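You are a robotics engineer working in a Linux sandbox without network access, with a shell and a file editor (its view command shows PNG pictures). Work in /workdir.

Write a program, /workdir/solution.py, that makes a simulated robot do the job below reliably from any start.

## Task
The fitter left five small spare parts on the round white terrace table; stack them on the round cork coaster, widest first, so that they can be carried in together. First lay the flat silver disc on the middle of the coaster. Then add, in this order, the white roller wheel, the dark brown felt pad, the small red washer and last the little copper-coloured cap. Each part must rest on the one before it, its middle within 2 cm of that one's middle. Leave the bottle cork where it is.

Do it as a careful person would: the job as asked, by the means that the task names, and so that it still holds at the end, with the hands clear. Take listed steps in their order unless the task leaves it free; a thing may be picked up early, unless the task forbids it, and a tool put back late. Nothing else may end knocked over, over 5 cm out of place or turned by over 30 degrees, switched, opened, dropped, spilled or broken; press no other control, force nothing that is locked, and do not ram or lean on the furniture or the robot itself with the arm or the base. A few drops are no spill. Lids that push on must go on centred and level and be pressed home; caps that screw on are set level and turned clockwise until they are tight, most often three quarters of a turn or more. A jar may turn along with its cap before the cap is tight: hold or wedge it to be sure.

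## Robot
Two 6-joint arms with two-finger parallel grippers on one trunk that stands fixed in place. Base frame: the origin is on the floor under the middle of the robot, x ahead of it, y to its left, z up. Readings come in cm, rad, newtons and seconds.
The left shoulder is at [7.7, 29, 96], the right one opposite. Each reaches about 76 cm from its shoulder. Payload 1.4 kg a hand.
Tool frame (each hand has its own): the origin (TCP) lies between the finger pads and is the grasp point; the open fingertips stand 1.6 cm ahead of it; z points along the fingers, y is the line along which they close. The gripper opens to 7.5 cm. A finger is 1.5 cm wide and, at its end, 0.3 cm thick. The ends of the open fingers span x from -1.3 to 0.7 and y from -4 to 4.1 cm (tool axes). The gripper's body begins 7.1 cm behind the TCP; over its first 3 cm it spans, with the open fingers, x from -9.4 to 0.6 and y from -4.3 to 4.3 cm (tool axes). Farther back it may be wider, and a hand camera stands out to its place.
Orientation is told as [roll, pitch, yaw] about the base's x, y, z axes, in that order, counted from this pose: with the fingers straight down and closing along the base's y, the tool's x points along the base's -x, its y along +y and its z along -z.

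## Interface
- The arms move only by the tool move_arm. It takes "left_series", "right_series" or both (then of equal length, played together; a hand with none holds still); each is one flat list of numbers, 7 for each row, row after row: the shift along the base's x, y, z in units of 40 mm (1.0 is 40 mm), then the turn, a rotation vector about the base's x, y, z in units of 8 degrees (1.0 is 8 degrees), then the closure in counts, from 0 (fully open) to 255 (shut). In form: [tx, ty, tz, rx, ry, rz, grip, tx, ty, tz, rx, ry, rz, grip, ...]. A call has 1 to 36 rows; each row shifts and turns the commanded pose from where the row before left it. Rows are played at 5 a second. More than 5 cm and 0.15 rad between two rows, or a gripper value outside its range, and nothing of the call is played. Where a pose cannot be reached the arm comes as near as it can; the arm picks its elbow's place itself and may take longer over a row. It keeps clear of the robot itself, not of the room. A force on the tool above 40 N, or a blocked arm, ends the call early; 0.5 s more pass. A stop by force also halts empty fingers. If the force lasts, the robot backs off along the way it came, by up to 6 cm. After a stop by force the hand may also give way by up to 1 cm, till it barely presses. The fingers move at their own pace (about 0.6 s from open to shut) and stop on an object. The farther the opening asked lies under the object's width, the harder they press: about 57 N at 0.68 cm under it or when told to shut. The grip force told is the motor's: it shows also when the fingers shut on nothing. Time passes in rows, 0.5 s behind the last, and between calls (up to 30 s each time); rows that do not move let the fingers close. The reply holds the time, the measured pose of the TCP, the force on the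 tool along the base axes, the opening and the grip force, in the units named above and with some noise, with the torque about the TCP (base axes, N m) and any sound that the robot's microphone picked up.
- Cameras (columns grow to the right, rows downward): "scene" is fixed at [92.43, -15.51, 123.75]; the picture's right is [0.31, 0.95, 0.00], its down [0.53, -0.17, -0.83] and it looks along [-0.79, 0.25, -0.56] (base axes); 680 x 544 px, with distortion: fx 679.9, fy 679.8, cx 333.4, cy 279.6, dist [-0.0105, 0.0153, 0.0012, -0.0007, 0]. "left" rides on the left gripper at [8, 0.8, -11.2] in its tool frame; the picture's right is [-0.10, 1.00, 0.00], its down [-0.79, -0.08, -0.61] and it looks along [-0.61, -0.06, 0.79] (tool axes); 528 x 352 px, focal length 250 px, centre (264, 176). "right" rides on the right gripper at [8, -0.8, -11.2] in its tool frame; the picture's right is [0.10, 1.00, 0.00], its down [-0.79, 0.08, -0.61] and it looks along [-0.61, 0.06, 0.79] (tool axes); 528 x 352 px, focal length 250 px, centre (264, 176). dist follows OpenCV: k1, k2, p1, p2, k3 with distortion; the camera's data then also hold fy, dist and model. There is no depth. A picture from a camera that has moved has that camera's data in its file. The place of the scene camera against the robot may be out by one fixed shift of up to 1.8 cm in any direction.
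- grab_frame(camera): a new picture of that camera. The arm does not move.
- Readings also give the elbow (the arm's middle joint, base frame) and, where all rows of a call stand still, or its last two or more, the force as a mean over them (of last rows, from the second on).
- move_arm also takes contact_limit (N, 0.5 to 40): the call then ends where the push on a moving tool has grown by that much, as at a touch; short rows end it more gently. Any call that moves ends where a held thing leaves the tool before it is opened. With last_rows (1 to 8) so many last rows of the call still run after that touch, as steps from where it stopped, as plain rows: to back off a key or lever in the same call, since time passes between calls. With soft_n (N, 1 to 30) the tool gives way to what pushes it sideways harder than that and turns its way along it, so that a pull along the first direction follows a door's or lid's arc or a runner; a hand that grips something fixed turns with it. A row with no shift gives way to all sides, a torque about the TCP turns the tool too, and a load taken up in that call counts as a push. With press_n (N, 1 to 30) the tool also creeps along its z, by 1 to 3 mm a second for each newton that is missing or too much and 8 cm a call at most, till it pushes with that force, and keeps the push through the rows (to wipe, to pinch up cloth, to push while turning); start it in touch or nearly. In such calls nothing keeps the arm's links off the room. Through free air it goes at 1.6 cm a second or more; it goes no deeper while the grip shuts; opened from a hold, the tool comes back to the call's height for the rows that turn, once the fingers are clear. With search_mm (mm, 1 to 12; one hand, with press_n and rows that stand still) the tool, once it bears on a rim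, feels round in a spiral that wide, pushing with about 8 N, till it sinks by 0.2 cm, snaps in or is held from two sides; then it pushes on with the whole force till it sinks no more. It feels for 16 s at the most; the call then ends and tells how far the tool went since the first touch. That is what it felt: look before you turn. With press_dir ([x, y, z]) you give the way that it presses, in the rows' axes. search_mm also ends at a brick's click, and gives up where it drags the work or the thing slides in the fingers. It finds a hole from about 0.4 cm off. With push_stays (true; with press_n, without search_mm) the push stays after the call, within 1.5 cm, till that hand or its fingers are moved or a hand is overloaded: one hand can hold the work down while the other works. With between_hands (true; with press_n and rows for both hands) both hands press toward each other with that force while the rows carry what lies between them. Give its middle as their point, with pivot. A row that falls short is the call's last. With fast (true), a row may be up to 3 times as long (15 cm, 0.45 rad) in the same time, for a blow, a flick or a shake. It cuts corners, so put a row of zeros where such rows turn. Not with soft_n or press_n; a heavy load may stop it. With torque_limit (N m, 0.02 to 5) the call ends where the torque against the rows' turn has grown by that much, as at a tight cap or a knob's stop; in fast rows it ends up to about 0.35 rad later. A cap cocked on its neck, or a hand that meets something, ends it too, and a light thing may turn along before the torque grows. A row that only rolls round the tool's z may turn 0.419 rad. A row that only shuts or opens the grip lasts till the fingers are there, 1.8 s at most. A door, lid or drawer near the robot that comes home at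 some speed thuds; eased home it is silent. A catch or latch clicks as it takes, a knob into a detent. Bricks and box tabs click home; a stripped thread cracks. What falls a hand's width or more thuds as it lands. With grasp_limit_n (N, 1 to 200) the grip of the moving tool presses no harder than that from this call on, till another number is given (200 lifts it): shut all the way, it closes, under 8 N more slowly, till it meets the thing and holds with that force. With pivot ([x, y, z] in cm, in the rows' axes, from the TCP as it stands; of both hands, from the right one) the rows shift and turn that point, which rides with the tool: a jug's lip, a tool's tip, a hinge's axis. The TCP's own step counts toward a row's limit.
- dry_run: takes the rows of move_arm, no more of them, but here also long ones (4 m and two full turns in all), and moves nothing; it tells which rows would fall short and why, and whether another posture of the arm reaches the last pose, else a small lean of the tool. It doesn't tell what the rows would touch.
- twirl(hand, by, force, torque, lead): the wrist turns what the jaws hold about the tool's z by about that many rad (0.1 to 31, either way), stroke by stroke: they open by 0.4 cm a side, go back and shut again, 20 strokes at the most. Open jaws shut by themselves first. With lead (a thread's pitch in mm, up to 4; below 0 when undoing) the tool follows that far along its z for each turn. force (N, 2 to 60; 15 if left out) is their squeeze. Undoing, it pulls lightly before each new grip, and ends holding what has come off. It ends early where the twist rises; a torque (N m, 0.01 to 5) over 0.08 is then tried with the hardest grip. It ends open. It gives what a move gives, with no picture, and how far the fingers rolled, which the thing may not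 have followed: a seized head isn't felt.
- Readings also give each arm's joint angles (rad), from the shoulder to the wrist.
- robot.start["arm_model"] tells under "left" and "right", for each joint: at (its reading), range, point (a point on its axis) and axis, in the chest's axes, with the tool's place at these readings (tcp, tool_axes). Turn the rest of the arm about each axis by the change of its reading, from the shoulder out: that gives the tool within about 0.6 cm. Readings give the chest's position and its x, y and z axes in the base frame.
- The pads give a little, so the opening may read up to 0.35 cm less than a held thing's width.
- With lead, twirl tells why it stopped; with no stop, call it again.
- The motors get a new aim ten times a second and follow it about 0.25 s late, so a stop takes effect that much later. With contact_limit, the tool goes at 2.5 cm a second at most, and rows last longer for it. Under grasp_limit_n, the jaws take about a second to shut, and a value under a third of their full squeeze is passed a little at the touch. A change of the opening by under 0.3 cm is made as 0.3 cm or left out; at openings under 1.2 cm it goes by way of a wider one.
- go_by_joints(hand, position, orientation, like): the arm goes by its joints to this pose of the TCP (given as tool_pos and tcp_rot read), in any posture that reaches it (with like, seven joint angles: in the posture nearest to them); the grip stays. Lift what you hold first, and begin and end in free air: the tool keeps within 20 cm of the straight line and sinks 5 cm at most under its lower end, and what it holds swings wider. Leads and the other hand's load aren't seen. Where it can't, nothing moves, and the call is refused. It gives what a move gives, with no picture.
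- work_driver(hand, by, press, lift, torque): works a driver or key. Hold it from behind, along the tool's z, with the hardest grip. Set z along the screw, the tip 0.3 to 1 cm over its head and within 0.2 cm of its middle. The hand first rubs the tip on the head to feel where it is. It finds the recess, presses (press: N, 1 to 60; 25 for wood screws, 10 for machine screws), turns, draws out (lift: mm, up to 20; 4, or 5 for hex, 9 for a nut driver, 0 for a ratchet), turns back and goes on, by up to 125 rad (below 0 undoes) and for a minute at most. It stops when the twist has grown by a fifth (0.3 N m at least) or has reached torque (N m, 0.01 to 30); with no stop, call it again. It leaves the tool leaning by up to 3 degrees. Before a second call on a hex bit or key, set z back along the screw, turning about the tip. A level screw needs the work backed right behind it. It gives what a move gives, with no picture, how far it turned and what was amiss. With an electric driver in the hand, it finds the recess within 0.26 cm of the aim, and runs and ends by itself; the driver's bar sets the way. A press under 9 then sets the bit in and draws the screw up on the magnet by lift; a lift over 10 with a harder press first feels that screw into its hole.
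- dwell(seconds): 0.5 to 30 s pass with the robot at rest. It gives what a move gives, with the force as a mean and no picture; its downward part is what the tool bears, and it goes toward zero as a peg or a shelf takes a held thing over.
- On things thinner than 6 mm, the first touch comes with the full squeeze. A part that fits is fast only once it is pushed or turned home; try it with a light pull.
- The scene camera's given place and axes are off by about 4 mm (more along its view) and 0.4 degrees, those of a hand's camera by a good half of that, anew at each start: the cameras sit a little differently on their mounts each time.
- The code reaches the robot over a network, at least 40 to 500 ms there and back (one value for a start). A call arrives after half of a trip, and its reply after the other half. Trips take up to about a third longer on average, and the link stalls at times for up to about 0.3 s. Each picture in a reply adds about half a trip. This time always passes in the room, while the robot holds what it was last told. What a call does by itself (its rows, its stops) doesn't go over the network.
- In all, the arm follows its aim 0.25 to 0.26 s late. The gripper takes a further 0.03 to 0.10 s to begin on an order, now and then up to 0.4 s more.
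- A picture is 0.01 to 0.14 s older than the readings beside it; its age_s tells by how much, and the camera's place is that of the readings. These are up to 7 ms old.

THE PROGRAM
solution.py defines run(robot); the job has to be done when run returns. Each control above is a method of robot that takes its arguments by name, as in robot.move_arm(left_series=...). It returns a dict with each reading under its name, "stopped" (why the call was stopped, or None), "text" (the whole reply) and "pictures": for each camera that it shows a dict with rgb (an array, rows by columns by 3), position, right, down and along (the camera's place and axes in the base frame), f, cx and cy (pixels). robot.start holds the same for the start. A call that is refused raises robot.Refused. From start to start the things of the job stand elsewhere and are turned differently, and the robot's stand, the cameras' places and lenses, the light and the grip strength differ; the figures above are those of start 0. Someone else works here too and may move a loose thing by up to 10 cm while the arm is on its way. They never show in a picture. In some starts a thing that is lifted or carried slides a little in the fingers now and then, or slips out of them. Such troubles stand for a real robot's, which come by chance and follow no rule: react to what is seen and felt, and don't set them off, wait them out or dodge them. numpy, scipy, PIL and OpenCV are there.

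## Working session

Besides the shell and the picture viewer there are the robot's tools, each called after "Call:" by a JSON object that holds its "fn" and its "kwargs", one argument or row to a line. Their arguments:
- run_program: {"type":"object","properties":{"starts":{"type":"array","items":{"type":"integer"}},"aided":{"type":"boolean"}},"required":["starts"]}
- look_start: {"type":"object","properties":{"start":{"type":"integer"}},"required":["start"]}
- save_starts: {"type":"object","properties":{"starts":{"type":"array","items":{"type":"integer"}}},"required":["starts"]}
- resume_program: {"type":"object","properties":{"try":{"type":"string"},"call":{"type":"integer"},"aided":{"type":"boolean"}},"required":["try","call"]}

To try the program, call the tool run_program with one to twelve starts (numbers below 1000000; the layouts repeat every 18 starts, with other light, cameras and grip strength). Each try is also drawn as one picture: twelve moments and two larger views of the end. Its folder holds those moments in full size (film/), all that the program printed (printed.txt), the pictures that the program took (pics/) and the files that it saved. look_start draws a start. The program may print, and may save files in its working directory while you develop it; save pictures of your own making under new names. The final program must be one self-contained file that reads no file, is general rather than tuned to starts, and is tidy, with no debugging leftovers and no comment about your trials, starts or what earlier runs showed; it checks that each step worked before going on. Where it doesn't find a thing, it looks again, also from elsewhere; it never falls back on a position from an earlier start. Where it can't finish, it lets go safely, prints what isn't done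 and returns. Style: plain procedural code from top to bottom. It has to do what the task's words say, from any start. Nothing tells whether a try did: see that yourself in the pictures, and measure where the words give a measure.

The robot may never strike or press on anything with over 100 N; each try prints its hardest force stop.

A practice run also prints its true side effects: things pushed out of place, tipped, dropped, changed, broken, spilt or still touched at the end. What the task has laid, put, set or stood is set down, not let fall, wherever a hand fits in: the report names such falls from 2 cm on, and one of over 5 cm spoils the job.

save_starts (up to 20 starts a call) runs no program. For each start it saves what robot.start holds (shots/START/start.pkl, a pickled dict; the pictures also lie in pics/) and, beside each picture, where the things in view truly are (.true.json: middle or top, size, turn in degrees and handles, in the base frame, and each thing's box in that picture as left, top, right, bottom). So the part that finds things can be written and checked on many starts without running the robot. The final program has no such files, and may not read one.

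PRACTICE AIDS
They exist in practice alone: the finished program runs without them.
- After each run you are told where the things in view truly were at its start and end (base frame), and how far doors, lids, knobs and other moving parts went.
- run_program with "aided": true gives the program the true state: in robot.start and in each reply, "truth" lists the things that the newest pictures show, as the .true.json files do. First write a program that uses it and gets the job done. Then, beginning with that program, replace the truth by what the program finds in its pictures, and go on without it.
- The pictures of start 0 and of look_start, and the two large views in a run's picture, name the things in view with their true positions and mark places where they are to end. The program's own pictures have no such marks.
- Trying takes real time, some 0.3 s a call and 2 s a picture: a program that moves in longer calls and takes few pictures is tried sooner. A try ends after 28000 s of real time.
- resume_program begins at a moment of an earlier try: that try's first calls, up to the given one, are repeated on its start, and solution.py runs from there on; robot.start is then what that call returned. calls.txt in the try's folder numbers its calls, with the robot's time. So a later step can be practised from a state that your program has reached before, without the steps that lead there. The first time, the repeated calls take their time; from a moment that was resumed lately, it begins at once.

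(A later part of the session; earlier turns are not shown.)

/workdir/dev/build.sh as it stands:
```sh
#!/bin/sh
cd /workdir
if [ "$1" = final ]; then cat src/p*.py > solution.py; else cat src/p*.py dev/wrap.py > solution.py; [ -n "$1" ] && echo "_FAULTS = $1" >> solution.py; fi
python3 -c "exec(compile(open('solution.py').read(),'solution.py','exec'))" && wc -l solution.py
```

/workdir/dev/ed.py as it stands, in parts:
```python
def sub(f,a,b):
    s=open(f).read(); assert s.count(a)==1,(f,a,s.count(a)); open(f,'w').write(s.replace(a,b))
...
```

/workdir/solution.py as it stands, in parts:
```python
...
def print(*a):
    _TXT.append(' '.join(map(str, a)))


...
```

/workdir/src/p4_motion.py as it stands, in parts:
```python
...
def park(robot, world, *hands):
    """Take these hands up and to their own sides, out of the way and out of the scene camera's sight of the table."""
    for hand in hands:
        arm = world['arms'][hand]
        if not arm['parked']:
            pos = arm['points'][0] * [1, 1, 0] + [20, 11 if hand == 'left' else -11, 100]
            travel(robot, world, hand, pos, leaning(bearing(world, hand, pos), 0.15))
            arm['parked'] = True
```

```bash
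cd /workdir && cat src/p5_plan.py src/p6_job.py
```

```text
# ---------------------------------------------------------------- planning a grasp

def held_place(world, grasp):
    """Where the foot of the grasped part is, or would be, with the hand as it stands."""
    pos, rot = tool_pose(world, grasp['hand'])
    return pos + rot @ grasp['point']


def pose_at(grasp, place):
    """The tool's pose that has the grasped part's foot at this place."""
    rot = leaning(grasp['heading'], grasp['tilt'])
    return place - rot @ grasp['point'], rot


def grasp_point(name, tilt):
    """A part's foot in the tool frame: on the fingers' middle line, and for a thin part level with their tips."""
    height = SHAPES[name][1]
    under_tips = 0.3 if height > 1 else 0.0
    ahead = 0.33 * np.cos(tilt) + (0.7 * (height - under_tips) - 0.33 * np.sin(tilt)) * np.tan(0.3 - tilt)
    return FINGERTIP + leaning(0, tilt).T @ [ahead, 0, FINGERTIP[0] * min(np.sin(tilt), 0) - under_tips]


def clearance(world, name, pos, rot, opening):
    """The least gap between the fingers or the hand's camera and the things that stand higher than the part's foot."""
    finger = np.array(FINGER_BALLS) + [0, opening / 2, 0, 0]
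    balls = np.vstack([finger, finger * [1, -1, 1, 1], CAMERA_BALL])
    points, radii = pos + balls[:, :3] @ rot.T, balls[:, 3]
    gaps = [5.0]
    for other, base in others(world, name):
        radius, height, _ = SHAPES[other]
        if base[2] + height > foot(world, name)[2] + 0.1:
            beside = np.linalg.norm((points - base)[:, :2], axis=1) - radius
            gaps.append(np.min(np.maximum(beside, points[:, 2] - base[2] - height) - radii))
    return min(gaps)


def beam_gap(pos, rot):
    balls = np.array(HAND_BALLS)
    points = pos + balls[:, :3] @ rot.T
    return np.min(np.maximum(points[:, 0] - BEAM_FRONT, points[:, 2] - BEAM_TOP) - balls[:, 3])


def strain(world, hand, pos, rot):
    """A cost for a tool pose that grows as the elbow straightens, or as the hand nears the robot's beam."""
    reading = reading_for(world, hand, pos, rot)
    joints, reached = inverse(world['arms'][hand], *reading)
    return 0.5 * max(0.0, 1.1 - joints[2], 1.0 - beam_gap(*reading)) if reached else np.inf


def grasp_options(world, name):
    """Grasps with their costs.  A good one is upright, clear of other things and unlike one that failed."""
    place = foot(world, name)
    failed = earlier_grasps(world, name, place)
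    options = []
    for hand in HANDS:
        for swing in np.radians([0, 15, -15, 30, -30, 45, -45, 60, -60, 80, -80]):
            heading = bearing(world, hand, place) + swing
            repeats = sum(grasp['hand'] == hand and abs(grasp['swing'] - swing) < 0.4 for grasp in failed)
            for tilt in np.radians(np.arange(-18, 52, 3)):
                grasp = {'name': name, 'hand': hand, 'origin': place, 'swing': swing, 'heading': heading, 'tilt': tilt,
                         'point': grasp_point(name, tilt), 'opening': 2 * SHAPES[name][0] + 1.7}
                gap = clearance(world, name, *pose_at(grasp, place), grasp['opening'])
                cost = max(tilt ** 2, -0.5 * tilt) + 0.2 * swing ** 2 + max(0.0, 0.8 - gap) + 0.2 * repeats
                options.append((cost + 0.02 * world['arms'][hand]['parked'], grasp))
    return options


def choose_grasp(world, name):
    """The best of the grasps that reach both the part and the stack."""
    goal = top_of(world, world['stack'][-1])
    best, least, at_goal = None, np.inf, {}
    for cost, grasp in sorted(grasp_options(world, name), key=lambda option: option[0]):
        hand, tilt = grasp['hand'], grasp['tilt']
        if (hand, tilt) not in at_goal and cost < least:
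            at_goal[hand, tilt] = strain(world, hand, *pose_at(dict(grasp, heading=bearing(world, hand, goal)), goal))
        if cost < least and cost + at_goal[hand, tilt] < least:
            cost += max(at_goal[hand, tilt], strain(world, hand, *pose_at(grasp, grasp['origin'])))
            if cost < least:
                best, least = grasp, cost
    if best is None:
        raise Setback(f'the {name} is out of reach')
    return best


def spare_place(world, hand):
    """A free place on the table, on the arm's side of the coaster."""
    coaster = foot(world, 'coaster')
    headings = bearing(world, hand, coaster) + np.array([0, 0.7, -0.7, 1.4, -1.4])
    places = coaster - 8.5 * np.c_[np.cos(headings), np.sin(headings), 0 * headings]
    return max(places, key=lambda place: min([7.0] + [length(place - foot(world, name)) for name in world['known']]))


# ---------------------------------------------------------------- the steps of the job

def look_from_above(robot, world, hand, spot, *wanted):
    """Look at the table from high over a spot, with the other arm out of the way; returns what was seen."""
    park(robot, world, OTHER_HAND[hand])
    way = outward(world, hand, spot)
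    pos = spot + way * (np.clip(length(way) - 6, 25, 44) / length(way) - 1)
    set_opening(world, hand, FULL_OPENING)
    travel(robot, world, hand, np.r_[pos[:2], table_height(world) + 16], leaning(bearing(world, hand, spot), 0.1))
    return look(robot, world, hand, *wanted)['seen']


def find(robot, world, *names):
    """Look for things with the scene camera, and then with the hands from one viewpoint after another."""
    if set(names) <= set(world['known']):
        return
    park(robot, world, *HANDS)
    look(robot, world, 'scene', 'coaster', *ORDER)
    for hand, side in (('right', -1), ('left', 1)):
        for x, y in ((42, 0), (55, 15), (42, 28), (28, 12)):
            if not set(names) <= set(world['known']):
                look_from_above(robot, world, hand, np.array([x, side * y, 0.0]), *names)
    for name in names:
        if name not in world['known']:
            world['tried'].clear()
            raise Setback(f'the {name} is not to be seen')


def check_part(robot, world, grasp):
    """Look at the loose part close up; it has to be about where it was thought to be."""
    name = grasp['name']
    expected = foot(world, name)
    if name not in look(robot, world, grasp['hand'], name)['seen']:
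        forget(world, name)
        raise Setback(f'the {name} is not where it was')
    if length(foot(world, name) - expected) > 1.5:
        raise Setback(f'the {name} has moved')


def holds(world, grasp):
    return world['arms'][grasp['hand']]['opening'] > 0.2


def check_hold(robot, world, grasp, *wanted):
    """Look at the held part and note if it has slid in the fingers; returns what else was seen."""
    name = grasp['name']
    if not holds(world, grasp):
        raise Setback(f'the {name} has slipped out')
    view = look(robot, world, grasp['hand'], *wanted)
    expected = held_place(world, grasp)
    near, far = best_fit(view, name, expected, 0.15), best_fit(view, name, expected, 1.0)
    score, place = far if far[0] > near[0] + 0.2 else near
    if score > 0.5:
        sight = (expected - view['eye']) / length(expected - view['eye'])
        slide = place - expected - sight * (sight @ (place - expected))
        grasp['point'] = grasp['point'] + tool_pose(world, grasp['hand'])[1].T @ slide
    return view['seen']


def aim(world, grasp):
    """Where the grasp's point is bound for: the loose part, the top of the stack, or a spare place on the table."""
    if not world['held']:
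        return foot(world, grasp['name'])
    return top_of(world, grasp['onto']) if grasp['onto'] else spare_place(world, grasp['hand'])


def aim_miss(world, grasp):
    """How far the grasp's point is beside its aim, and how far above it."""
    miss = held_place(world, grasp) - aim(world, grasp)
    return length(miss[:2]), miss[2]


def step_to(robot, world, grasp, gap):
    """Move the grasp's point to this height over its aim; returns whether the tool failed to sink as asked."""
    before = aim_miss(world, grasp)[1]
    move(robot, world, grasp['hand'], [pose_at(grasp, aim(world, grasp) + gap * UP)], pace=1.0)
    return before - gap > 0.09 and before - aim_miss(world, grasp)[1] < 0.06


def close_in(robot, world, grasp, last_gap):
    """Come down on the aim in ever shorter steps, looking after every second one, and stay up while beside it."""
    check = check_hold if world['held'] else check_part
    arm, stalls = world['arms'][grasp['hand']], 0
    for step in range(18):
        beside, gap = aim_miss(world, grasp)
        allowed = 0.4 if world['held'] and gap < 0.15 else 0.22 + 0.01 * step
        if beside < allowed and gap < last_gap + 0.1 * min(1 + stalls, 4):
            return
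        if stalls and arm['pos'][2] - arm['command'][0][2] > MOST_LAG:
            if world['held'] and beside < 0.5:
                return
            break
        next_gap = max(last_gap, 0.5 * gap - 0.08, min(beside, 0.8) if beside > 0.25 else last_gap)
        stalls = stalls + 1 if step_to(robot, world, grasp, next_gap) else 0
        if step % 2:
            check(robot, world, grasp)
    raise Setback(f"the hand does not come to rest where the {grasp['name']} is to be held")


def approach(robot, world, name):
    """Choose a grasp and bring its hand over the part.  A hand's first looks teach the filter its errors."""
    grasp = choose_grasp(world, name)
    while 'pictured_joints' not in world['arms'][grasp['hand']]:
        look_from_above(robot, world, grasp['hand'], foot(world, 'coaster'))
        look_from_above(robot, world, grasp['hand'], foot(world, name), name)
        grasp = choose_grasp(world, name)
    world['tried'].append(grasp)
    park(robot, world, OTHER_HAND[grasp['hand']])
    set_opening(world, grasp['hand'], FULL_OPENING)
    travel(robot, world, grasp['hand'], *pose_at(grasp, foot(world, name) + 6 * UP))
    check_part(robot, world, grasp)
    return grasp


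def pick(robot, world, grasp):
    """Take the part by its rim; round a thin one the fingertips first go down till they touch."""
    name, hand = grasp['name'], grasp['hand']
    set_opening(world, hand, grasp['opening'])
    step_to(robot, world, grasp, 2.2)
    check_part(robot, world, grasp)
    by_touch = SHAPES[name][1] < 1 and not on_stack(world, foot(world, name))
    close_in(robot, world, grasp, 0.2 if by_touch else 0.03)
    for _ in range(3 * by_touch):
        if step_to(robot, world, grasp, min(aim_miss(world, grasp)[1] - 0.2, -0.1)) and aim_miss(world, grasp)[1] < 0.2:
            break
    relax(robot, world, hand)
    check_part(robot, world, grasp)
    if aim_miss(world, grasp)[0] > 0.45:
        raise Setback(f'the {name} is not between the fingertips')
    work_fingers(robot, world, hand, 0, 5, grasp_limit_n=GRIP_FORCE)
    if abs(world['arms'][hand]['opening'] - 2 * SHAPES[name][0] + 0.1) > 0.45:
        let_go(robot, world, grasp)
        raise Setback(f'the fingers missed the {name}')
    miss = (foot(world, name) - held_place(world, grasp)) * [1, 1, not by_touch]
    grasp['point'] = grasp['point'] + tool_pose(world, hand)[1].T @ miss * [1, 0, 1]
    world['held'] = grasp
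    forget(world, name)
    lift(robot, world, hand, 1.6)
    check_hold(robot, world, grasp)


def carry(robot, world, grasp, onto):
    """Carry the held part, no higher than need be, to just over a thing's top or, with none, over a spare place."""
    hand = grasp['hand']
    grasp['onto'] = onto
    start, end = held_place(world, grasp), aim(world, grasp) + 1.3 * UP
    path = np.linspace(start[:2], end[:2], 30)
    for other, base in others(world, grasp['name']):
        if np.linalg.norm(path - base[:2], axis=1).min() < SHAPES[other][0] + 5:
            end[2] = max(end[2], base[2] + SHAPES[other][1] + 1.3)
    risen = pose_at(grasp, np.r_[start[:2], max(start[2], end[2] - 0.3)])
    grasp['heading'] = bearing(world, hand, end)
    move(robot, world, hand, [risen, pose_at(grasp, end)], pace=2.0)


def look_past_part(robot, world, grasp):
    """Take the held part up and forward, out of its camera's sight of the stack; returns what is seen then."""
    pos, rot = tool_pose(world, grasp['hand'])
    move(robot, world, grasp['hand'], [(pos + turn(grasp['heading'] * UP) @ [1.2, 0, 1.2], rot)], pace=1.0)
    loosen_stack(world, 0.25)
    return check_hold(robot, world, grasp, 'coaster') | look(robot, world, 'scene', 'coaster')['seen']


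def bring_over_stack(robot, world, grasp):
    """Carry the held part over the stack, whose top has to be seen there; one that is gone counts as not stacked."""
    below = world['stack'][-1]
    for _ in range(3):
        carry(robot, world, grasp, below)
        if below not in check_hold(robot, world, grasp, 'coaster') and below not in look_past_part(robot, world, grasp):
            break
        if aim_miss(world, grasp)[0] < 2.5:
            return
    forget(world, below)
    if below != 'coaster':
        world['stack'].pop()
    raise Setback(f'the {below} is not where it was')


def let_go(robot, world, grasp):
    """Open the fingers just clear of the part and lift the hand."""
    work_fingers(robot, world, grasp['hand'], 2 * SHAPES[grasp['name']][0] + 1.0, 2)
    world['held'] = None
    lift(robot, world, grasp['hand'], 3.0)


def set_down(robot, world, grasp):
    """Lower the held part onto its aim, let go, and see where it has come to lie.

    A tall part goes down till it touches.  A thin one stops a hair short, or the fingertips beside
    it would drag the part underneath as they open.
    """
    last_gap = -0.05 if SHAPES[grasp['name']][1] > 1 else 0.12
    close_in(robot, world, grasp, last_gap)
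    relax(robot, world, grasp['hand'])
    if aim_miss(world, grasp)[0] > 0.55:
        close_in(robot, world, grasp, last_gap)
    place = np.r_[held_place(world, grasp)[:2], aim(world, grasp)[2]]
    let_go(robot, world, grasp)
    remember(world, grasp['name'], place, 0.3)
    loosen_stack(world, 0.12)
    check_part(robot, world, grasp)


def clear_hands(robot, world):
    """After a setback: lay aside a part that is still held, lift a hand that is low, and look for a part that fell."""
    grasp = world['held']
    if grasp:
        relax(robot, world, grasp['hand'])
        lift(robot, world, grasp['hand'], 0.5)
    if grasp and holds(world, grasp):
        carry(robot, world, grasp, None)
        set_down(robot, world, grasp)
    for hand in HANDS:
        if tool_pose(world, hand)[0][2] < table_height(world) + TRAVEL_HEIGHT - 1:
            relax(robot, world, hand)
            lift(robot, world, hand, 3.0)
    if world['held']:
        world['held'] = None
        loosen_stack(world, 0.3)
        work_fingers(robot, world, grasp['hand'], FULL_OPENING, 3)
        look(robot, world, grasp['hand'], grasp['name'])


def count_as_stacked(world, name):
    below = world['stack'][-1]
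    if off_centre(world, name, below) > MOST_OFF_CENTRE:
        raise Setback(f'the {name} does not lie on the middle of the {below}')
    world['stack'].append(name)


def stack_next(robot, world):
    name, below = ORDER[len(world['stack']) - 1], world['stack'][-1]
    find(robot, world, 'coaster', name)
    grasp = approach(robot, world, name)
    if off_centre(world, name, below) > MOST_OFF_CENTRE:
        pick(robot, world, grasp)
        bring_over_stack(robot, world, grasp)
        set_down(robot, world, grasp)
    count_as_stacked(world, name)


def check_stack(robot, world):
    """With the hands parked, the last part must not show anywhere but on the stack."""
    park(robot, world, *HANDS)
    top = world['stack'].pop()
    look(robot, world, 'scene')
    count_as_stacked(world, top)


def withdraw(robot, world):
    """Leave the table with both hands empty."""
    for _ in range(3):
        try:
            clear_hands(robot, world)
            park(robot, world, *HANDS)
            return
        except (Setback, robot.Refused) as setback:
            print('Setback:', setback)
    print('The hands could not be taken clear of the table.')


def run(robot):
    world = make_world(robot.start)
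    note(world, robot.start)
    for _ in range(ATTEMPTS):
        try:
            clear_hands(robot, world)
            while len(world['stack']) <= len(ORDER):
                stack_next(robot, world)
            check_stack(robot, world)
            break
        except (Setback, robot.Refused) as setback:
            print('Setback:', setback)
    withdraw(robot, world)
    undone = ORDER[len(world['stack']) - 1:]
    print('Not stacked: ' + ', '.join(undone) if undone else 'All five parts are stacked on the coaster.')
```

```bash
cd /workdir && python3 - <<'E'
import sys; sys.path.insert(0,'dev')
from ed import *
sub('src/p4_motion.py','"""Take these hands up and to their own sides, out of the way and out of the scene camera\'s sight of the table."""','"""Take these hands up and to their own sides, clear of the table\'s middle."""')
E
dev/build.sh final; awk 'length>120{print FILENAME": "FNR}' solution.py; python3 -m pyflakes solution.py 2>&1 | head; python3 - <<'E'
import ast,re
s=open('/workdir/solution.py').read()
t=ast.parse(s)
names=[n.name for n in t.body if isinstance(n,(ast.FunctionDef,ast.ClassDef))]
for n in t.body:
    if isinstance(n,ast.Assign):
        for x in ast.walk(n.targets[0]):
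            if isinstance(x,ast.Name): names.append(x.id)
print([n for n in names if len(re.findall(r'\b'+n+r'\b',s))<2])
for f in t.body:
    if isinstance(f,ast.FunctionDef):
        used={x.id for x in ast.walk(f) if isinstance(x,ast.Name) and isinstance(x.ctx,ast.Load)}
        st={x.id for x in ast.walk(f) if isinstance(x,ast.Name) and isinstance(x.ctx,ast.Store)}|{a.arg for a in f.args.args}
        u=[x for x in st-used if x!='_']
        if u: print(f.name,u)
E
grep -n -i -E "open\(|truth|pickle|imwrite|start [0-9]|trial|earlier run" solution.py | head
grep -l "slipped" runs/*/printed.txt | while read f; do echo $f $(grep slipped $f | tr '\n' ';'); done
```

```text
1137 solution.py
python3.13: No module named pyflakes
[]
505:def trial_lifts(view, name, place, spread):
523:    lifts = trial_lifts(view, name, expected, upward)
590:        score, place = best_fit(view, name, middle, 2.5, trial_lifts(view, name, middle, 2.0 if first else 0.0))
runs/012_start20/printed.txt Setback: the washer has slipped out;Setback: the cap has slipped out;
runs/012_start21/printed.txt Setback: the disc has slipped out;Setback: the roller has slipped out;Setback: the pad has slipped out;Setback: the washer has slipped out;Setback: the cap has slipped out;
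runs/012_start22/printed.txt Setback: the disc has slipped out;Setback: the roller has slipped out;Setback: the pad has slipped out;
runs/012_start23/printed.txt Setback: the disc has slipped out;Setback: the roller has slipped out;Setback: the cap has slipped out;
runs/012_start24/printed.txt Setback: the disc has slipped out;Setback: the roller has slipped out;Setback: the pad has slipped out;Setback: the washer has slipped out;
runs/012_start25/printed.txt Setback: the disc has slipped out;Setback: the roller has slipped out;Setback: the washer has slipped out;
runs/014_start26/printed.txt Setback: the disc has slipped out;Setback: the washer has slipped out;
runs/014_start27/printed.txt Setback: the disc has slipped out;Setback: the roller has slipped out;
runs/014_start28/printed.txt Setback: the washer has slipped out;
runs/014_start29/printed.txt Setback: the pad has slipped out;Setback: the cap has slipped out;
runs/014_start30/printed.txt Setback: the roller has slipped out;Setback: the cap has slipped out;
runs/014_start31/printed.txt Setback: the disc has slipped out;
runs/020_start28/printed.txt Setback: the washer has slipped out;
runs/020_start29/printed.txt Setback: the pad has slipped out;Setback: the cap has slipped out;
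runs/020_start32/printed.txt Setback: the roller has slipped out;
runs/020_start33/printed.txt Setback: the pad has slipped out;Setback: the washer has slipped out;
runs/020_start35/printed.txt Setback: the disc has slipped out;Setback: the washer has slipped out;
runs/020_start36/printed.txt Setback: the roller has slipped out;Setback: the washer has slipped out;
runs/021_start152/printed.txt Setback: the disc has slipped out;
```

```bash
cd /workdir && sed -i 's/trial_lifts/lifts_to_try/g' src/p3_track.py && dev/build.sh final && awk 'length>120{print FILENAME": "FNR}' solution.py; cp -r src dev/src_v7; md5sum solution.py
```

```text
1137 solution.py
d3563664f42b62b382e1e74b86ac5e92  solution.py
```

Call:
{"fn": "run_program", "kwargs": {
  "starts": [167,168,169,170,171,172,173,174,175,176,177,178]
}}

```text
start 167: the program ran to its end; ended at 212 s after 153 calls; force stops 0; side effects: none; picture: runs/023_start167/film.png
truly, at the start (base frame, cm): shower screen middle [47.3, 14.6, 73.9], turned -179.0 degrees; cork coaster middle [47.7, -0.4, 73.9], turned -179.0 degrees; door roller middle [46.0, -15.4, 74.3], turned -179.0 degrees; felt pad middle [37.4, 11.4, 73.9], turned -179.0 degrees; tap washer middle [36.9, -8.7, 73.9], turned -179.0 degrees; pipe cap middle [58.8, -3.1, 74.4], turned -179.0 degrees; cork middle [62.4, 11.9, 75.7], turned -179.0 degrees; far terrace table middle [60.7, -0.1, 36.6], turned -179.0 degrees
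truly, at the end (base frame, cm): shower screen middle [47.4, -0.6, 74.3], turned 166.0 degrees; cork coaster middle [47.6, -0.5, 73.9], turned -178.0 degrees; door roller middle [47.5, -0.4, 75.1], turned -164.0 degrees; felt pad middle [47.5, -0.5, 75.9], turned 164.0 degrees; tap washer middle [47.6, -0.3, 76.2], turned -178.0 degrees; pipe cap middle [47.7, -0.1, 77.1], turned -170.0 degrees
All five parts are stacked on the coaster.

start 168: the program ran to its end; ended at 204 s after 152 calls; force stops 0; side effects: none; picture: runs/023_start168/film.png
truly, at the start (base frame, cm): shower screen middle [42.1, 23.5, 73.9], turned 180.0 degrees; cork coaster middle [42.1, 8.5, 73.9], turned 180.0 degrees; door roller middle [40.1, -6.5, 74.3], turned 180.0 degrees; felt pad middle [32.1, 20.6, 73.9], turned 180.0 degrees; tap washer middle [31.1, 0.6, 73.9], turned 180.0 degrees; pipe cap middle [53.1, 5.5, 74.4], turned 180.0 degrees; far terrace table middle [55.1, 8.5, 36.6], turned 180.0 degrees; cork middle [57.1, 20.5, 75.7], turned 180.0 degrees
truly, at the end (base frame, cm): shower screen middle [41.9, 8.5, 74.3], turned 158.0 degrees; cork coaster middle [42.1, 8.5, 73.9], turned 180.0 degrees; door roller middle [42.3, 8.3, 75.1], turned -164.0 degrees; felt pad middle [42.3, 8.2, 75.9], turned 169.0 degrees; tap washer middle [42.2, 8.3, 76.2], turned -161.0 degrees; pipe cap middle [42.2, 8.3, 77.1], turned 176.0 degrees; cork middle [57.1, 20.5, 75.7], turned 180.0 degrees
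All five parts are stacked on the coaster.

start 169: the program ran to its end; ended at 236 s after 141 calls; force stops 0; side effects: none; picture: runs/023_start169/film.png
truly, at the start (base frame, cm): shower screen middle [44.9, 10.4, 73.9], turned -177.0 degrees; cork coaster middle [45.7, -4.6, 73.9], turned -177.0 degrees; door roller middle [44.4, -19.7, 74.3], turned -177.0 degrees; felt pad middle [35.0, 6.8, 73.9], turned -177.0 degrees; tap washer middle [35.1, -13.2, 73.9], turned -177.0 degrees; pipe cap middle [56.8, -7.0, 74.4], turned -177.0 degrees; far terrace table middle [58.6, -3.9, 36.6], turned -177.0 degrees
truly, at the end (base frame, cm): shower screen middle [45.6, -4.6, 74.3], turned 169.0 degrees; cork coaster middle [45.7, -4.6, 73.9], turned -177.0 degrees; door roller middle [45.7, -4.5, 75.1], turned -164.0 degrees; felt pad middle [45.5, -4.6, 75.9], turned 164.0 degrees; tap washer middle [45.4, -4.6, 76.2], turned -174.0 degrees; pipe cap middle [45.2, -4.6, 77.1], turned -169.0 degrees
All five parts are stacked on the coaster.

start 170: the program ran to its end; ended at 218 s after 152 calls; force stops 0; side effects: none; picture: runs/023_start170/film.png
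truly, at the start (base frame, cm): shower screen middle [44.0, 11.0, 73.9], turned -175.0 degrees; cork coaster middle [45.2, -4.0, 73.9], turned -175.0 degrees; door roller middle [44.4, -19.1, 74.3], turned -175.0 degrees; felt pad middle [34.2, 7.2, 73.9], turned -175.0 degrees; tap washer middle [34.9, -12.8, 73.9], turned -175.0 degrees; pipe cap middle [56.4, -6.1, 74.4], turned -175.0 degrees; cork middle [59.2, 9.2, 75.7], turned -175.0 degrees; far terrace table middle [58.1, -2.9, 36.6], turned -175.0 degrees
truly, at the end (base frame, cm): shower screen middle [45.2, -4.0, 74.3], turned 170.0 degrees; cork coaster middle [45.2, -4.0, 73.9], turned -175.0 degrees; door roller middle [45.3, -3.8, 75.1], turned -153.0 degrees; felt pad middle [45.0, -4.1, 75.9], turned 165.0 degrees; tap washer middle [45.0, -4.1, 76.2], turned -172.0 degrees; pipe cap middle [45.0, -4.1, 77.1], turned -167.0 degrees
Setback: the roller has moved
All five parts are stacked on the coaster.

start 171: the program ran to its end; ended at 212 s after 155 calls; force stops 0; side effects: none; picture: runs/023_start171/film.png
truly, at the start (base frame, cm): shower screen middle [42.5, 9.3, 73.9], turned -178.0 degrees; cork coaster middle [43.0, -5.7, 73.9], turned -178.0 degrees; door roller middle [41.4, -20.7, 74.3], turned -178.0 degrees; felt pad middle [32.6, 6.0, 73.9], turned -178.0 degrees; tap washer middle [32.2, -14.0, 73.9], turned -178.0 degrees; pipe cap middle [54.0, -8.4, 74.4], turned -178.0 degrees; cork middle [57.6, 6.8, 75.7], turned -178.0 degrees; far terrace table middle [56.0, -5.3, 36.6], turned -178.0 degrees
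truly, at the end (base frame, cm): shower screen middle [42.8, -5.6, 74.3], turned 166.0 degrees; cork coaster middle [43.0, -5.7, 73.9], turned -178.0 degrees; door roller middle [43.0, -5.3, 75.1], turned -160.0 degrees; felt pad middle [42.9, -5.6, 75.9], turned 162.0 degrees; tap washer middle [42.7, -5.5, 76.2], turned -176.0 degrees; pipe cap middle [42.8, -5.5, 77.1], turned -169.0 degrees
All five parts are stacked on the coaster.

start 172: the program ran to its end; ended at 199 s after 144 calls; force stops 0; side effects: none; picture: runs/023_start172/film.png
truly, at the start (base frame, cm): shower screen middle [48.6, 16.5, 73.9], turned 175.0 degrees; cork coaster middle [47.4, 1.6, 73.9], turned 175.0 degrees; door roller middle [44.1, -13.2, 74.3], turned 175.0 degrees; felt pad middle [38.4, 14.4, 73.9], turned 175.0 degrees; tap washer middle [35.7, -5.5, 73.9], turned 175.0 degrees; pipe cap middle [58.1, -2.3, 74.4], turned 175.0 degrees
truly, at the end (base frame, cm): shower screen middle [47.1, 1.6, 74.3], turned 158.0 degrees; cork coaster middle [47.3, 1.5, 73.9], turned 175.0 degrees; door roller middle [47.2, 1.8, 75.1], turned -171.0 degrees; felt pad middle [46.8, 1.8, 75.9], turned 166.0 degrees; tap washer middle [46.8, 1.9, 76.2], turned -160.0 degrees; pipe cap middle [46.9, 1.9, 77.1], turned -175.0 degrees
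All five parts are stacked on the coaster.

start 173: the program ran to its end; ended at 316 s after 219 calls; force stops 0; side effects: none; picture: runs/023_start173/film.png
truly, at the start (base frame, cm): shower screen middle [50.6, 13.6, 73.9], turned 177.0 degrees; cork coaster middle [49.7, -1.4, 73.9], turned 177.0 degrees; door roller middle [46.9, -16.3, 74.3], turned 177.0 degrees; felt pad middle [40.4, 11.2, 73.9], turned 177.0 degrees; tap washer middle [38.3, -8.8, 73.9], turned 177.0 degrees; pipe cap middle [60.5, -5.0, 74.4], turned 177.0 degrees; cork middle [65.4, 9.7, 75.7], turned 177.0 degrees
truly, at the end (base frame, cm): shower screen middle [50.0, -1.5, 74.3], turned 115.0 degrees; cork coaster middle [50.0, -1.3, 73.9], turned 175.0 degrees; door roller middle [49.8, -1.4, 75.1], turned -169.0 degrees; felt pad middle [49.6, -1.3, 75.9], turned -165.0 degrees; tap washer middle [49.5, -1.3, 76.2], turned -165.0 degrees; pipe cap middle [49.2, -1.3, 77.1], turned -174.0 degrees
Setback: stopped in row 6 (left hand): the held thing left the tool; the commanded pose is now the measured one
Setback: stopped in row 12 (right hand): the held thing left the tool; the commanded pose is now the measured one
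Setback: stopped in row 9 (right hand): the held thing left the tool; the commanded pose is now the measured one
All five parts are stacked on the coaster.

start 174: the program ran to its end; ended at 201 s after 157 calls; force stops 0; side effects: none; picture: runs/023_start174/film.png
truly, at the start (base frame, cm): shower screen middle [46.0, 15.6, 73.9], turned -176.0 degrees; cork coaster middle [47.1, 0.7, 73.9], turned -176.0 degrees; door roller middle [46.3, -14.4, 74.3], turned -176.0 degrees; felt pad middle [36.2, 11.9, 73.9], turned -176.0 degrees; tap washer middle [36.8, -8.1, 73.9], turned -176.0 degrees; pipe cap middle [58.3, -1.5, 74.4], turned -176.0 degrees; far terrace table middle [60.1, 1.7, 36.6], turned -176.0 degrees; cork middle [61.2, 13.8, 75.7], turned -176.0 degrees
truly, at the end (base frame, cm): shower screen middle [47.2, 0.7, 74.3], turned 168.0 degrees; cork coaster middle [47.1, 0.7, 73.9], turned -176.0 degrees; door roller middle [47.3, 0.9, 75.1], turned -160.0 degrees; felt pad middle [47.4, 0.7, 75.9], turned 167.0 degrees; tap washer middle [47.6, 0.7, 76.2], turned -176.0 degrees; pipe cap middle [47.5, 0.8, 77.1], turned -168.0 degrees
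Setback: the washer has moved
All five parts are stacked on the coaster.

start 175: the program ran to its end; ended at 212 s after 145 calls; force stops 0; side effects: none; picture: runs/023_start175/film.png
truly, at the start (base frame, cm): shower screen middle [38.8, 25.0, 73.9], turned -179.0 degrees; cork coaster middle [39.1, 10.0, 73.9], turned -179.0 degrees; door roller middle [37.4, -5.1, 74.3], turned -179.0 degrees; felt pad middle [28.8, 21.7, 73.9], turned -179.0 degrees; tap washer middle [28.3, 1.7, 73.9], turned -179.0 degrees; pipe cap middle [50.2, 7.2, 74.4], turned -179.0 degrees; cork middle [53.8, 22.3, 75.7], turned -179.0 degrees; far terrace table middle [52.1, 10.2, 36.6], turned -179.0 degrees
truly, at the end (base frame, cm): shower screen middle [39.0, 10.0, 74.3], turned 158.0 degrees; cork coaster middle [39.1, 10.0, 73.9], turned -179.0 degrees; door roller middle [39.1, 9.6, 75.1], turned -161.0 degrees; felt pad middle [39.0, 9.6, 75.9], turned 170.0 degrees; tap washer middle [39.1, 9.9, 76.2], turned -158.0 degrees; pipe cap middle [39.0, 9.9, 77.1], turned 176.0 degrees; cork middle [53.8, 22.3, 75.7], turned -179.0 degrees
All five parts are stacked on the coaster.

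start 176: the program ran to its end; ended at 208 s after 157 calls; force stops 0; side effects: none; picture: runs/023_start176/film.png
truly, at the start (base frame, cm): shower screen middle [43.3, 14.8, 73.9], turned 179.0 degrees; cork coaster middle [43.2, -0.2, 73.9], turned 179.0 degrees; door roller middle [41.0, -15.2, 74.3], turned 179.0 degrees; felt pad middle [33.3, 11.9, 73.9], turned 179.0 degrees; tap washer middle [32.1, -8.1, 73.9], turned 179.0 degrees; pipe cap middle [54.1, -3.3, 74.4], turned 179.0 degrees; cork middle [58.3, 11.6, 75.7], turned 179.0 degrees; far terrace table middle [56.2, -0.3, 36.6], turned 179.0 degrees
truly, at the end (base frame, cm): shower screen middle [43.3, -0.4, 74.3], turned 162.0 degrees; cork coaster middle [43.2, -0.2, 73.9], turned 179.0 degrees; door roller middle [43.5, -0.1, 75.1], turned -164.0 degrees; felt pad middle [43.4, -0.1, 75.9], turned 174.0 degrees; tap washer middle [43.8, 0.0, 76.2], turned -173.0 degrees; pipe cap middle [44.0, 0.1, 77.1], turned -171.0 degrees
Setback: the washer has moved
All five parts are stacked on the coaster.

start 177: the program ran to its end; ended at 227 s after 143 calls; force stops 0; side effects: none; picture: runs/023_start177/film.png
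truly, at the start (base frame, cm): shower screen middle [49.9, 8.7, 73.9], turned -177.0 degrees; cork coaster middle [50.6, -6.3, 73.9], turned -177.0 degrees; door roller middle [49.3, -21.4, 74.3], turned -177.0 degrees; felt pad middle [40.1, 5.2, 73.9], turned -177.0 degrees; tap washer middle [40.0, -14.8, 73.9], turned -177.0 degrees; pipe cap middle [61.7, -8.8, 74.4], turned -177.0 degrees
truly, at the end (base frame, cm): shower screen middle [50.8, -6.6, 74.3], turned 169.0 degrees; cork coaster middle [50.6, -6.3, 73.9], turned -177.0 degrees; door roller middle [50.9, -6.3, 75.1], turned -160.0 degrees; felt pad middle [51.0, -6.4, 75.9], turned 164.0 degrees; tap washer middle [50.9, -6.2, 76.2], turned -174.0 degrees; pipe cap middle [50.9, -6.2, 77.1], turned -170.0 degrees
All five parts are stacked on the coaster.

start 178: the program ran to its end; ended at 192 s after 147 calls; force stops 0; side effects: none; picture: runs/023_start178/film.png
truly, at the start (base frame, cm): shower screen middle [36.6, 29.0, 73.9], turned -174.0 degrees; cork coaster middle [38.2, 14.1, 73.9], turned -174.0 degrees; door roller middle [37.9, -1.0, 74.3], turned -174.0 degrees; felt pad middle [27.0, 24.9, 73.9], turned -174.0 degrees; tap washer middle [28.2, 4.9, 73.9], turned -174.0 degrees; pipe cap middle [49.5, 12.4, 74.4], turned -174.0 degrees; cork middle [51.8, 27.7, 75.7], turned -174.0 degrees; far terrace table middle [51.2, 15.6, 36.6], turned -174.0 degrees
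truly, at the end (base frame, cm): shower screen middle [38.4, 14.1, 74.3], turned 162.0 degrees; cork coaster middle [38.2, 14.1, 73.9], turned -174.0 degrees; door roller middle [38.4, 14.2, 75.1], turned -155.0 degrees; felt pad middle [38.4, 14.2, 75.9], turned 174.0 degrees; tap washer middle [38.5, 14.2, 76.2], turned -133.0 degrees; pipe cap middle [38.6, 14.2, 77.1], turned -178.0 degrees; cork middle [51.8, 27.7, 75.7], turned -174.0 degrees
Setback: the washer has moved
All five parts are stacked on the coaster.
```

View /workdir/runs/023_start173/film.png

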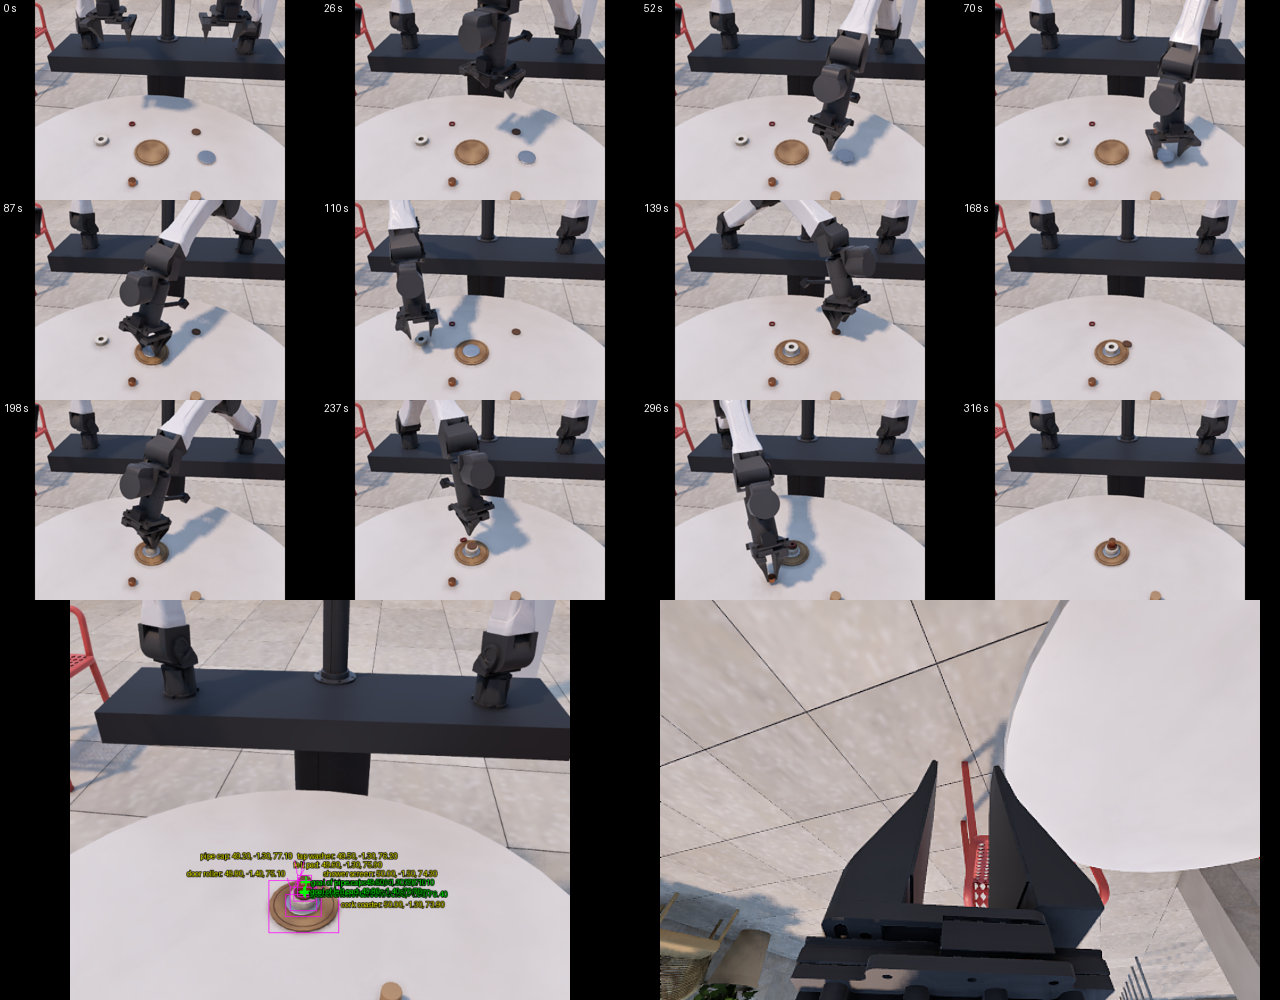

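```bash
cd /workdir && ls runs/023_start173 && cat runs/023_start173/printed.txt && cut -c1-150 runs/023_start173/calls.txt | grep -n -i -E "grasp_limit|stop|left the" | head -20; head -c 600 runs/023_start173/calls.txt
```

```text
calls.txt
film
film.png
pics
printed.txt
solution.py
Setback: stopped in row 6 (left hand): the held thing left the tool; the commanded pose is now the measured one
Setback: stopped in row 12 (right hand): the held thing left the tool; the commanded pose is now the measured one
Setback: stopped in row 9 (right hand): the held thing left the tool; the commanded pose is now the measured one
All five parts are stacked on the coaster.
1 3.2 s move_arm
2 6.2 s move_arm
3 6.3 s grab_frame
4 25.9 s move_arm
5 26.0 s grab_frame
6 29.1 s move_arm
7 29.2 s grab_frame
8 33.3 s move_arm
9 33.4 s grab_frame
10 35.7 s move_arm
11 35.8 s grab_frame
12 37.4 s move_arm
13 38.6 s move_arm
14 38.7 s grab_frame
15 40.0 s move_arm
16 41.2 s move_arm
17 42.4 s move_arm
18 42.5 s grab_frame
19 45.6 s move_arm
20 47.2 s move_arm
21 47.3 s grab_frame
22 50.3 s move_arm
23 51.5 s move_arm
24 52.9 s move_arm
25 54.1 s move_arm
26 56.1 s move_arm
27 57.9 s move_arm
28 58.0 s grab_frame
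29 62.0 s move_arm
30 62.1 s grab_frame
31 64.0 s move_arm
32 
```

```bash
cd /workdir && ls runs/023_start173/pics | grep png | tr '\n' ' '; echo; awk '{printf "%s:%s%s ", $1,$2,($4=="grab_frame"?"G":"")}' runs/023_start173/calls.txt; echo; cat dev/zoom.py; cat dev/wrap.py | head -80
```

```text
000_left.png 000_right.png 000_scene.png 004_scene.png 007_left.png 009_left.png 012_left.png 014_left.png 018_left.png 022_left.png 026_left.png 035_left.png 037_left.png 040_left.png 043_left.png 049_left.png 053_left.png 056_left.png 059_left.png 063_left.png 067_left.png 071_right.png 074_right.png 076_right.png 078_right.png 082_right.png 085_right.png 089_right.png 091_right.png 095_right.png 098_right.png 103_right.png 105_right.png 108_right.png 111_right.png 117_right.png 120_right.png 128_right.png 132_left.png 134_left.png 138_left.png 141_left.png 145_left.png 149_left.png 151_left.png 154_left.png 158_left.png 162_left.png 166_right.png 168_right.png 171_right.png 178_right.png 181_right.png 189_right.png 191_right.png 193_right.png 197_right.png 203_right.png 206_right.png 209_right.png 212_right.png 215_right.png 219_right.png 222_right.png 224_right.png 227_right.png 230_right.png 232_right.png 236_right.png 238_right.png 241_right.png 244_right.png 249_right.png 252_scene.png 
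1:3.2 2:6.2 3:6.3G 4:25.9 5:26.0G 6:29.1 7:29.2G 8:33.3 9:33.4G 10:35.7 11:35.8G 12:37.4 13:38.6 14:38.7G 15:40.0 16:41.2 17:42.4 18:42.5G 19:45.6 20:47.2 21:47.3G 22:50.3 23:51.5 24:52.9 25:54.1 26:56.1 27:57.9 28:58.0G 29:62.0 30:62.1G 31:64.0 32:64.3G 33:65.8 34:67.0 35:67.2G 36:68.5 37:70.2 38:71.4 39:72.6 40:72.7G 41:75.6 42:77.2 43:77.3G 44:81.6 45:81.7G 46:83.3 47:84.5 48:84.6G 49:85.9 50:87.1 51:87.2G 52:88.6 53:89.8 54:91.8 55:91.9G 56:97.6 57:101.4 58:101.5G 59:104.0 60:104.2G 61:106.5 62:106.7G 63:108.8 64:108.9G 65:110.5 66:111.7 67:111.8G 68:113.1 69:114.3 70:114.4G 71:117.8 72:119.4 73:119.5G 74:122.7 75:122.8G 76:124.4 77:125.6 78:125.7G 79:127.0 80:128.2 81:128.3G 82:129.7 83:131.1 84:133.1 85:133.1G 86:136.4 87:136.5G 88:138.8 89:138.9G 90:140.5 91:141.7 92:141.8G 93:143.1 94:144.3 95:145.5 96:146.7 97:146.8G 98:150.2 99:151.8 100:151.9G 101:155.3 102:156.5 103:157.9 104:159.1 105:161.1 106:162.9 107:163.1G 108:168.4 109:172.9 110:173.0G 111:175.4 112:175.5G 113:177.0 114:178.3 115:178.4G 116:179.8 117:181.0 118:181.1G 119:182.4 120:183.7 121:184.8 122:184.9G 123:188.1 124:189.7 125:189.8G 126:192.4 127:192.5G 128:194.2 129:195.4 130:195.5G 131:198.3 132:199.5 133:199.6G 134:202.4 135:203.8 136:205.8 137:205.9G 138:212.6 139:216.2 140:216.3G 141:218.9 142:219.0G 143:220.5 144:221.8 145:221.8G 146:223.2 147:224.4 148:225.6 149:226.8 150:228.0 151:228.1G 152:231.2 153:232.8 154:232.9G 155:236.1 156:237.3 157:238.7 158:239.9 159:241.9 160:243.9 161:244.0G 162:246.5 163:246.6G 164:248.7 165:248.8G 166:250.9 167:252.1 168:252.2G 169:253.5 170:254.7 171:255.9 172:257.1 173:258.3 174:258.4G 175:261.5 176:263.1 177:263.2G 178:265.6 179:265.6G 180:267.2 181:268.4 182:268.5G 183:269.9 184:271.1 185:271.2G 186:272.5 187:273.9 188:275.9 189:276.1G 190:280.6 191:280.8G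 192:283.5 193:283.6G 194:285.3 195:286.5 196:286.6G 197:288.1 198:289.3 199:289.4G 200:290.9 201:291.0G 202:294.4 203:296.0 204:296.1G 205:299.1 206:299.2G 207:300.8 208:302.0 209:302.1G 210:303.5 211:304.6 212:304.7G 213:306.1 214:307.3 215:308.7 216:310.7 217:310.8G 218:315.7 219:315.8G 
# python3 dev/zoom.py name RUN:call,call RUN:call ...   zoom on one thing; top row raw, below with overlay
from lib import *
name=sys.argv[1]; ims=[]; ov=[]
for spec in sys.argv[2:]:
    run_,cs=spec.split(':'); calls=[int(c) for c in cs.split(',')]
    L=pickle.load(open(glob.glob(f'runs/{run_}/log.pkl')[0],'rb'))['log']; last=None
    for i,(k,a,r) in enumerate(L):
        if k=='view' and name in a['places']: last=a['places'][name]
        if k=='view' and a['n'] in calls:
            j=max(j for j in range(i) if L[j][0]=='grab_frame'); pic=L[j][2]['pictures'][a['camera']]
            v=dict(a,rgb=pic['rgb']); c=project(v,last); half=max(4.5,SHAPES[name][0]*1.5)*v['focal'][0]/length(last-v['eye']); K=150/half
            M=np.array([[K,0,150-K*c[0]],[0,K,150-K*c[1]]]); im=cv2.warpAffine(pic['rgb'],M,(300,300),flags=cv2.INTER_CUBIC); o=im.copy()
            for n,b in a['places'].items():
                if (b-v['eye'])@v['axes'][:,2]<3: continue
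                for u in project(v,outline(v,n,b)[0]+b):
                    if abs(u).max()<2000: cv2.circle(o,tuple((M@np.r_[u,1]).round().astype(int).tolist()),1,(0,220,0) if n in a['seen'] else (255,0,255),-1)
            cv2.putText(im,run_[-3:]+' #'+str(a['n']),(4,16),0,.55,(255,0,0),2); ims.append(np.vstack([im,o]))
mont(ims,5,'pics/m.png')


# ======== DEV RECORDER ========
import pickle as _pk, time as _tm
_LOG = []
_W = {}
_NAMES = {'shower screen': 'disc', 'cork coaster': 'coaster', 'door roller': 'roller', 'felt pad': 'pad', 'tap washer': 'washer', 'pipe cap': 'cap', 'cork': 'cork'}
np.set_printoptions(precision=2, suppress=True, linewidth=220)


_TXT = []
_print = print
def print(*a):
    _TXT.append(' '.join(map(str, a)))


class _Rec:
    def __init__(s, robot):
        s.robot, s.start, s.Refused, s.n, s.t = robot, robot.start, robot.Refused, 0, 0

    def __getattr__(s, name):
        f = getattr(s.robot, name)

        def call(**k):
            if name == 'move_arm' and _W.get('fault') is not None:
                key = [x for x in k if x.endswith('_series')][0]
                rows = np.reshape(k[key], (-1, 7)); left = np.linalg.norm(np.cumsum(rows[::-1, :2], 0)[::-1], axis=1) * 4
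                i = int(np.argmax(left <= _W.pop('fault')))
                rows = np.vstack([rows] + [rows[-1]] * max(0, min(36, i + 8) - len(rows)))
                rows[i:i + 2, 6] = 255 * (1 - (2 * SHAPES[_W['grasp']['name']][0] + 0.9) / 7.5)
                k[key] = rows.ravel().tolist()
                print('FAULT #%d %s at %.1f from the stack' % (s.n + 1, _W['grasp']['name'], left[i]))
            r = f(**k)
            s.n += 1
            s.t = r.get('time', s.t)
            _LOG.append((name, k, r))
            if r.get('stopped'):
                print('   STOP #%d' % s.n, r['stopped'])
            return r
        return call


def _state(world, hand):
    pos, rot = tool_pose(world, hand)
    tip = pos + rot @ [0.65, 0, 1.6]
    arm = world['arms'][hand]
    r = [x[2] for x in _LOG if x[0] == 'move_arm'][-1]
    return 'tip %s h %.2f roll %.1f tilt %.1f | read z %.2f w %.2f F %s g %.0f' % (tip[:2], tip[2] - table_height(world), np.degrees(rot[2, 1]), np.degrees(-rot[2, 0]), arm['pos'][2], arm['opening'], np.round(r[hand + '_ft_force']), r[hand + '_gripper_force'])


def _miss(world, g):
    tgt = top_of(world, world['stack'][-1]) if world['held'] and g.get('onto', 1) else spare_place(world, g['hand']) if world['held'] else foot(world, g['name'])
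    across = tool_pose(world, g['hand'])[1][:, 1]
    m = tgt - held_place(world, g)
    return np.array([m @ np.cross(across, UP), m @ across, m[2]])


_play = play
def play(robot, world, hand, steps, **o):
    p0 = world['arms'][hand]['pos'].copy()
    try:
        _play(robot, world, hand, steps, **o)
    finally:
        g = _W.get('grasp'); txt = ''
        if g and g['hand'] == hand:
            m = _miss(world, g)
            if np.abs(m).max() < 8: txt = ' miss %s' % m[:3]
        print('#%d %.0fs %s cmd %s got %s %s%s' % (robot.n, robot.t, hand[0], np.sum(steps, 0)[:3], world['arms'][hand]['pos'] - p0, _state(world, hand), txt))


_look = look
def look(robot, world, camera, *wanted):
    t = _tm.process_time()
    v = _look(robot, world, camera, *wanted)
    txt = ' '.join('%s%s %.2f' % ('' if n in v['seen'] else '-', n, best_fit(v, n, foot(world, n), 0.1, (0.,), others(world, n))[0]) for n in world['known'] if n in v['seen'] or in_plain_view(world, v, n))
    g = _W.get('grasp')
    if g and g['hand'] == camera:
        txt += ' | h %.2f roll %.1f miss %s' % ((tool_pose(world, camera)[0] + tool_pose(world, camera)[1] @ [0.65, 0, 1.6])[2] - table_height(world), np.degrees(tool_pose(world, camera)[1][2, 1]), _miss(world, g))
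        if world['held']:
            e = held_place(world, g); sc, pl = best_fit(v, g['name'], e, 0.9)
```

```bash
cd /workdir && python3 - <<'E'
import cv2,numpy as np
d='runs/023_start173/pics/'
rows=[['022_left','026_left','049_left','053_left'],['117_right','120_right','145_left','149_left'],['178_right','181_right','203_right','206_right']]
out=[]
for r in rows:
    ims=[]
    for n in r:
        im=cv2.imread(d+n+'.png')[100:220,190:340]
        im=cv2.resize(im,None,fx=2.2,fy=2.2,interpolation=cv2.INTER_CUBIC); cv2.putText(im,n,(4,16),0,.55,(0,0,255),2); ims.append(im)
    out.append(np.hstack(ims))
cv2.imwrite('pics/m.png',np.vstack(out))
E
```

```text
(no output)
```

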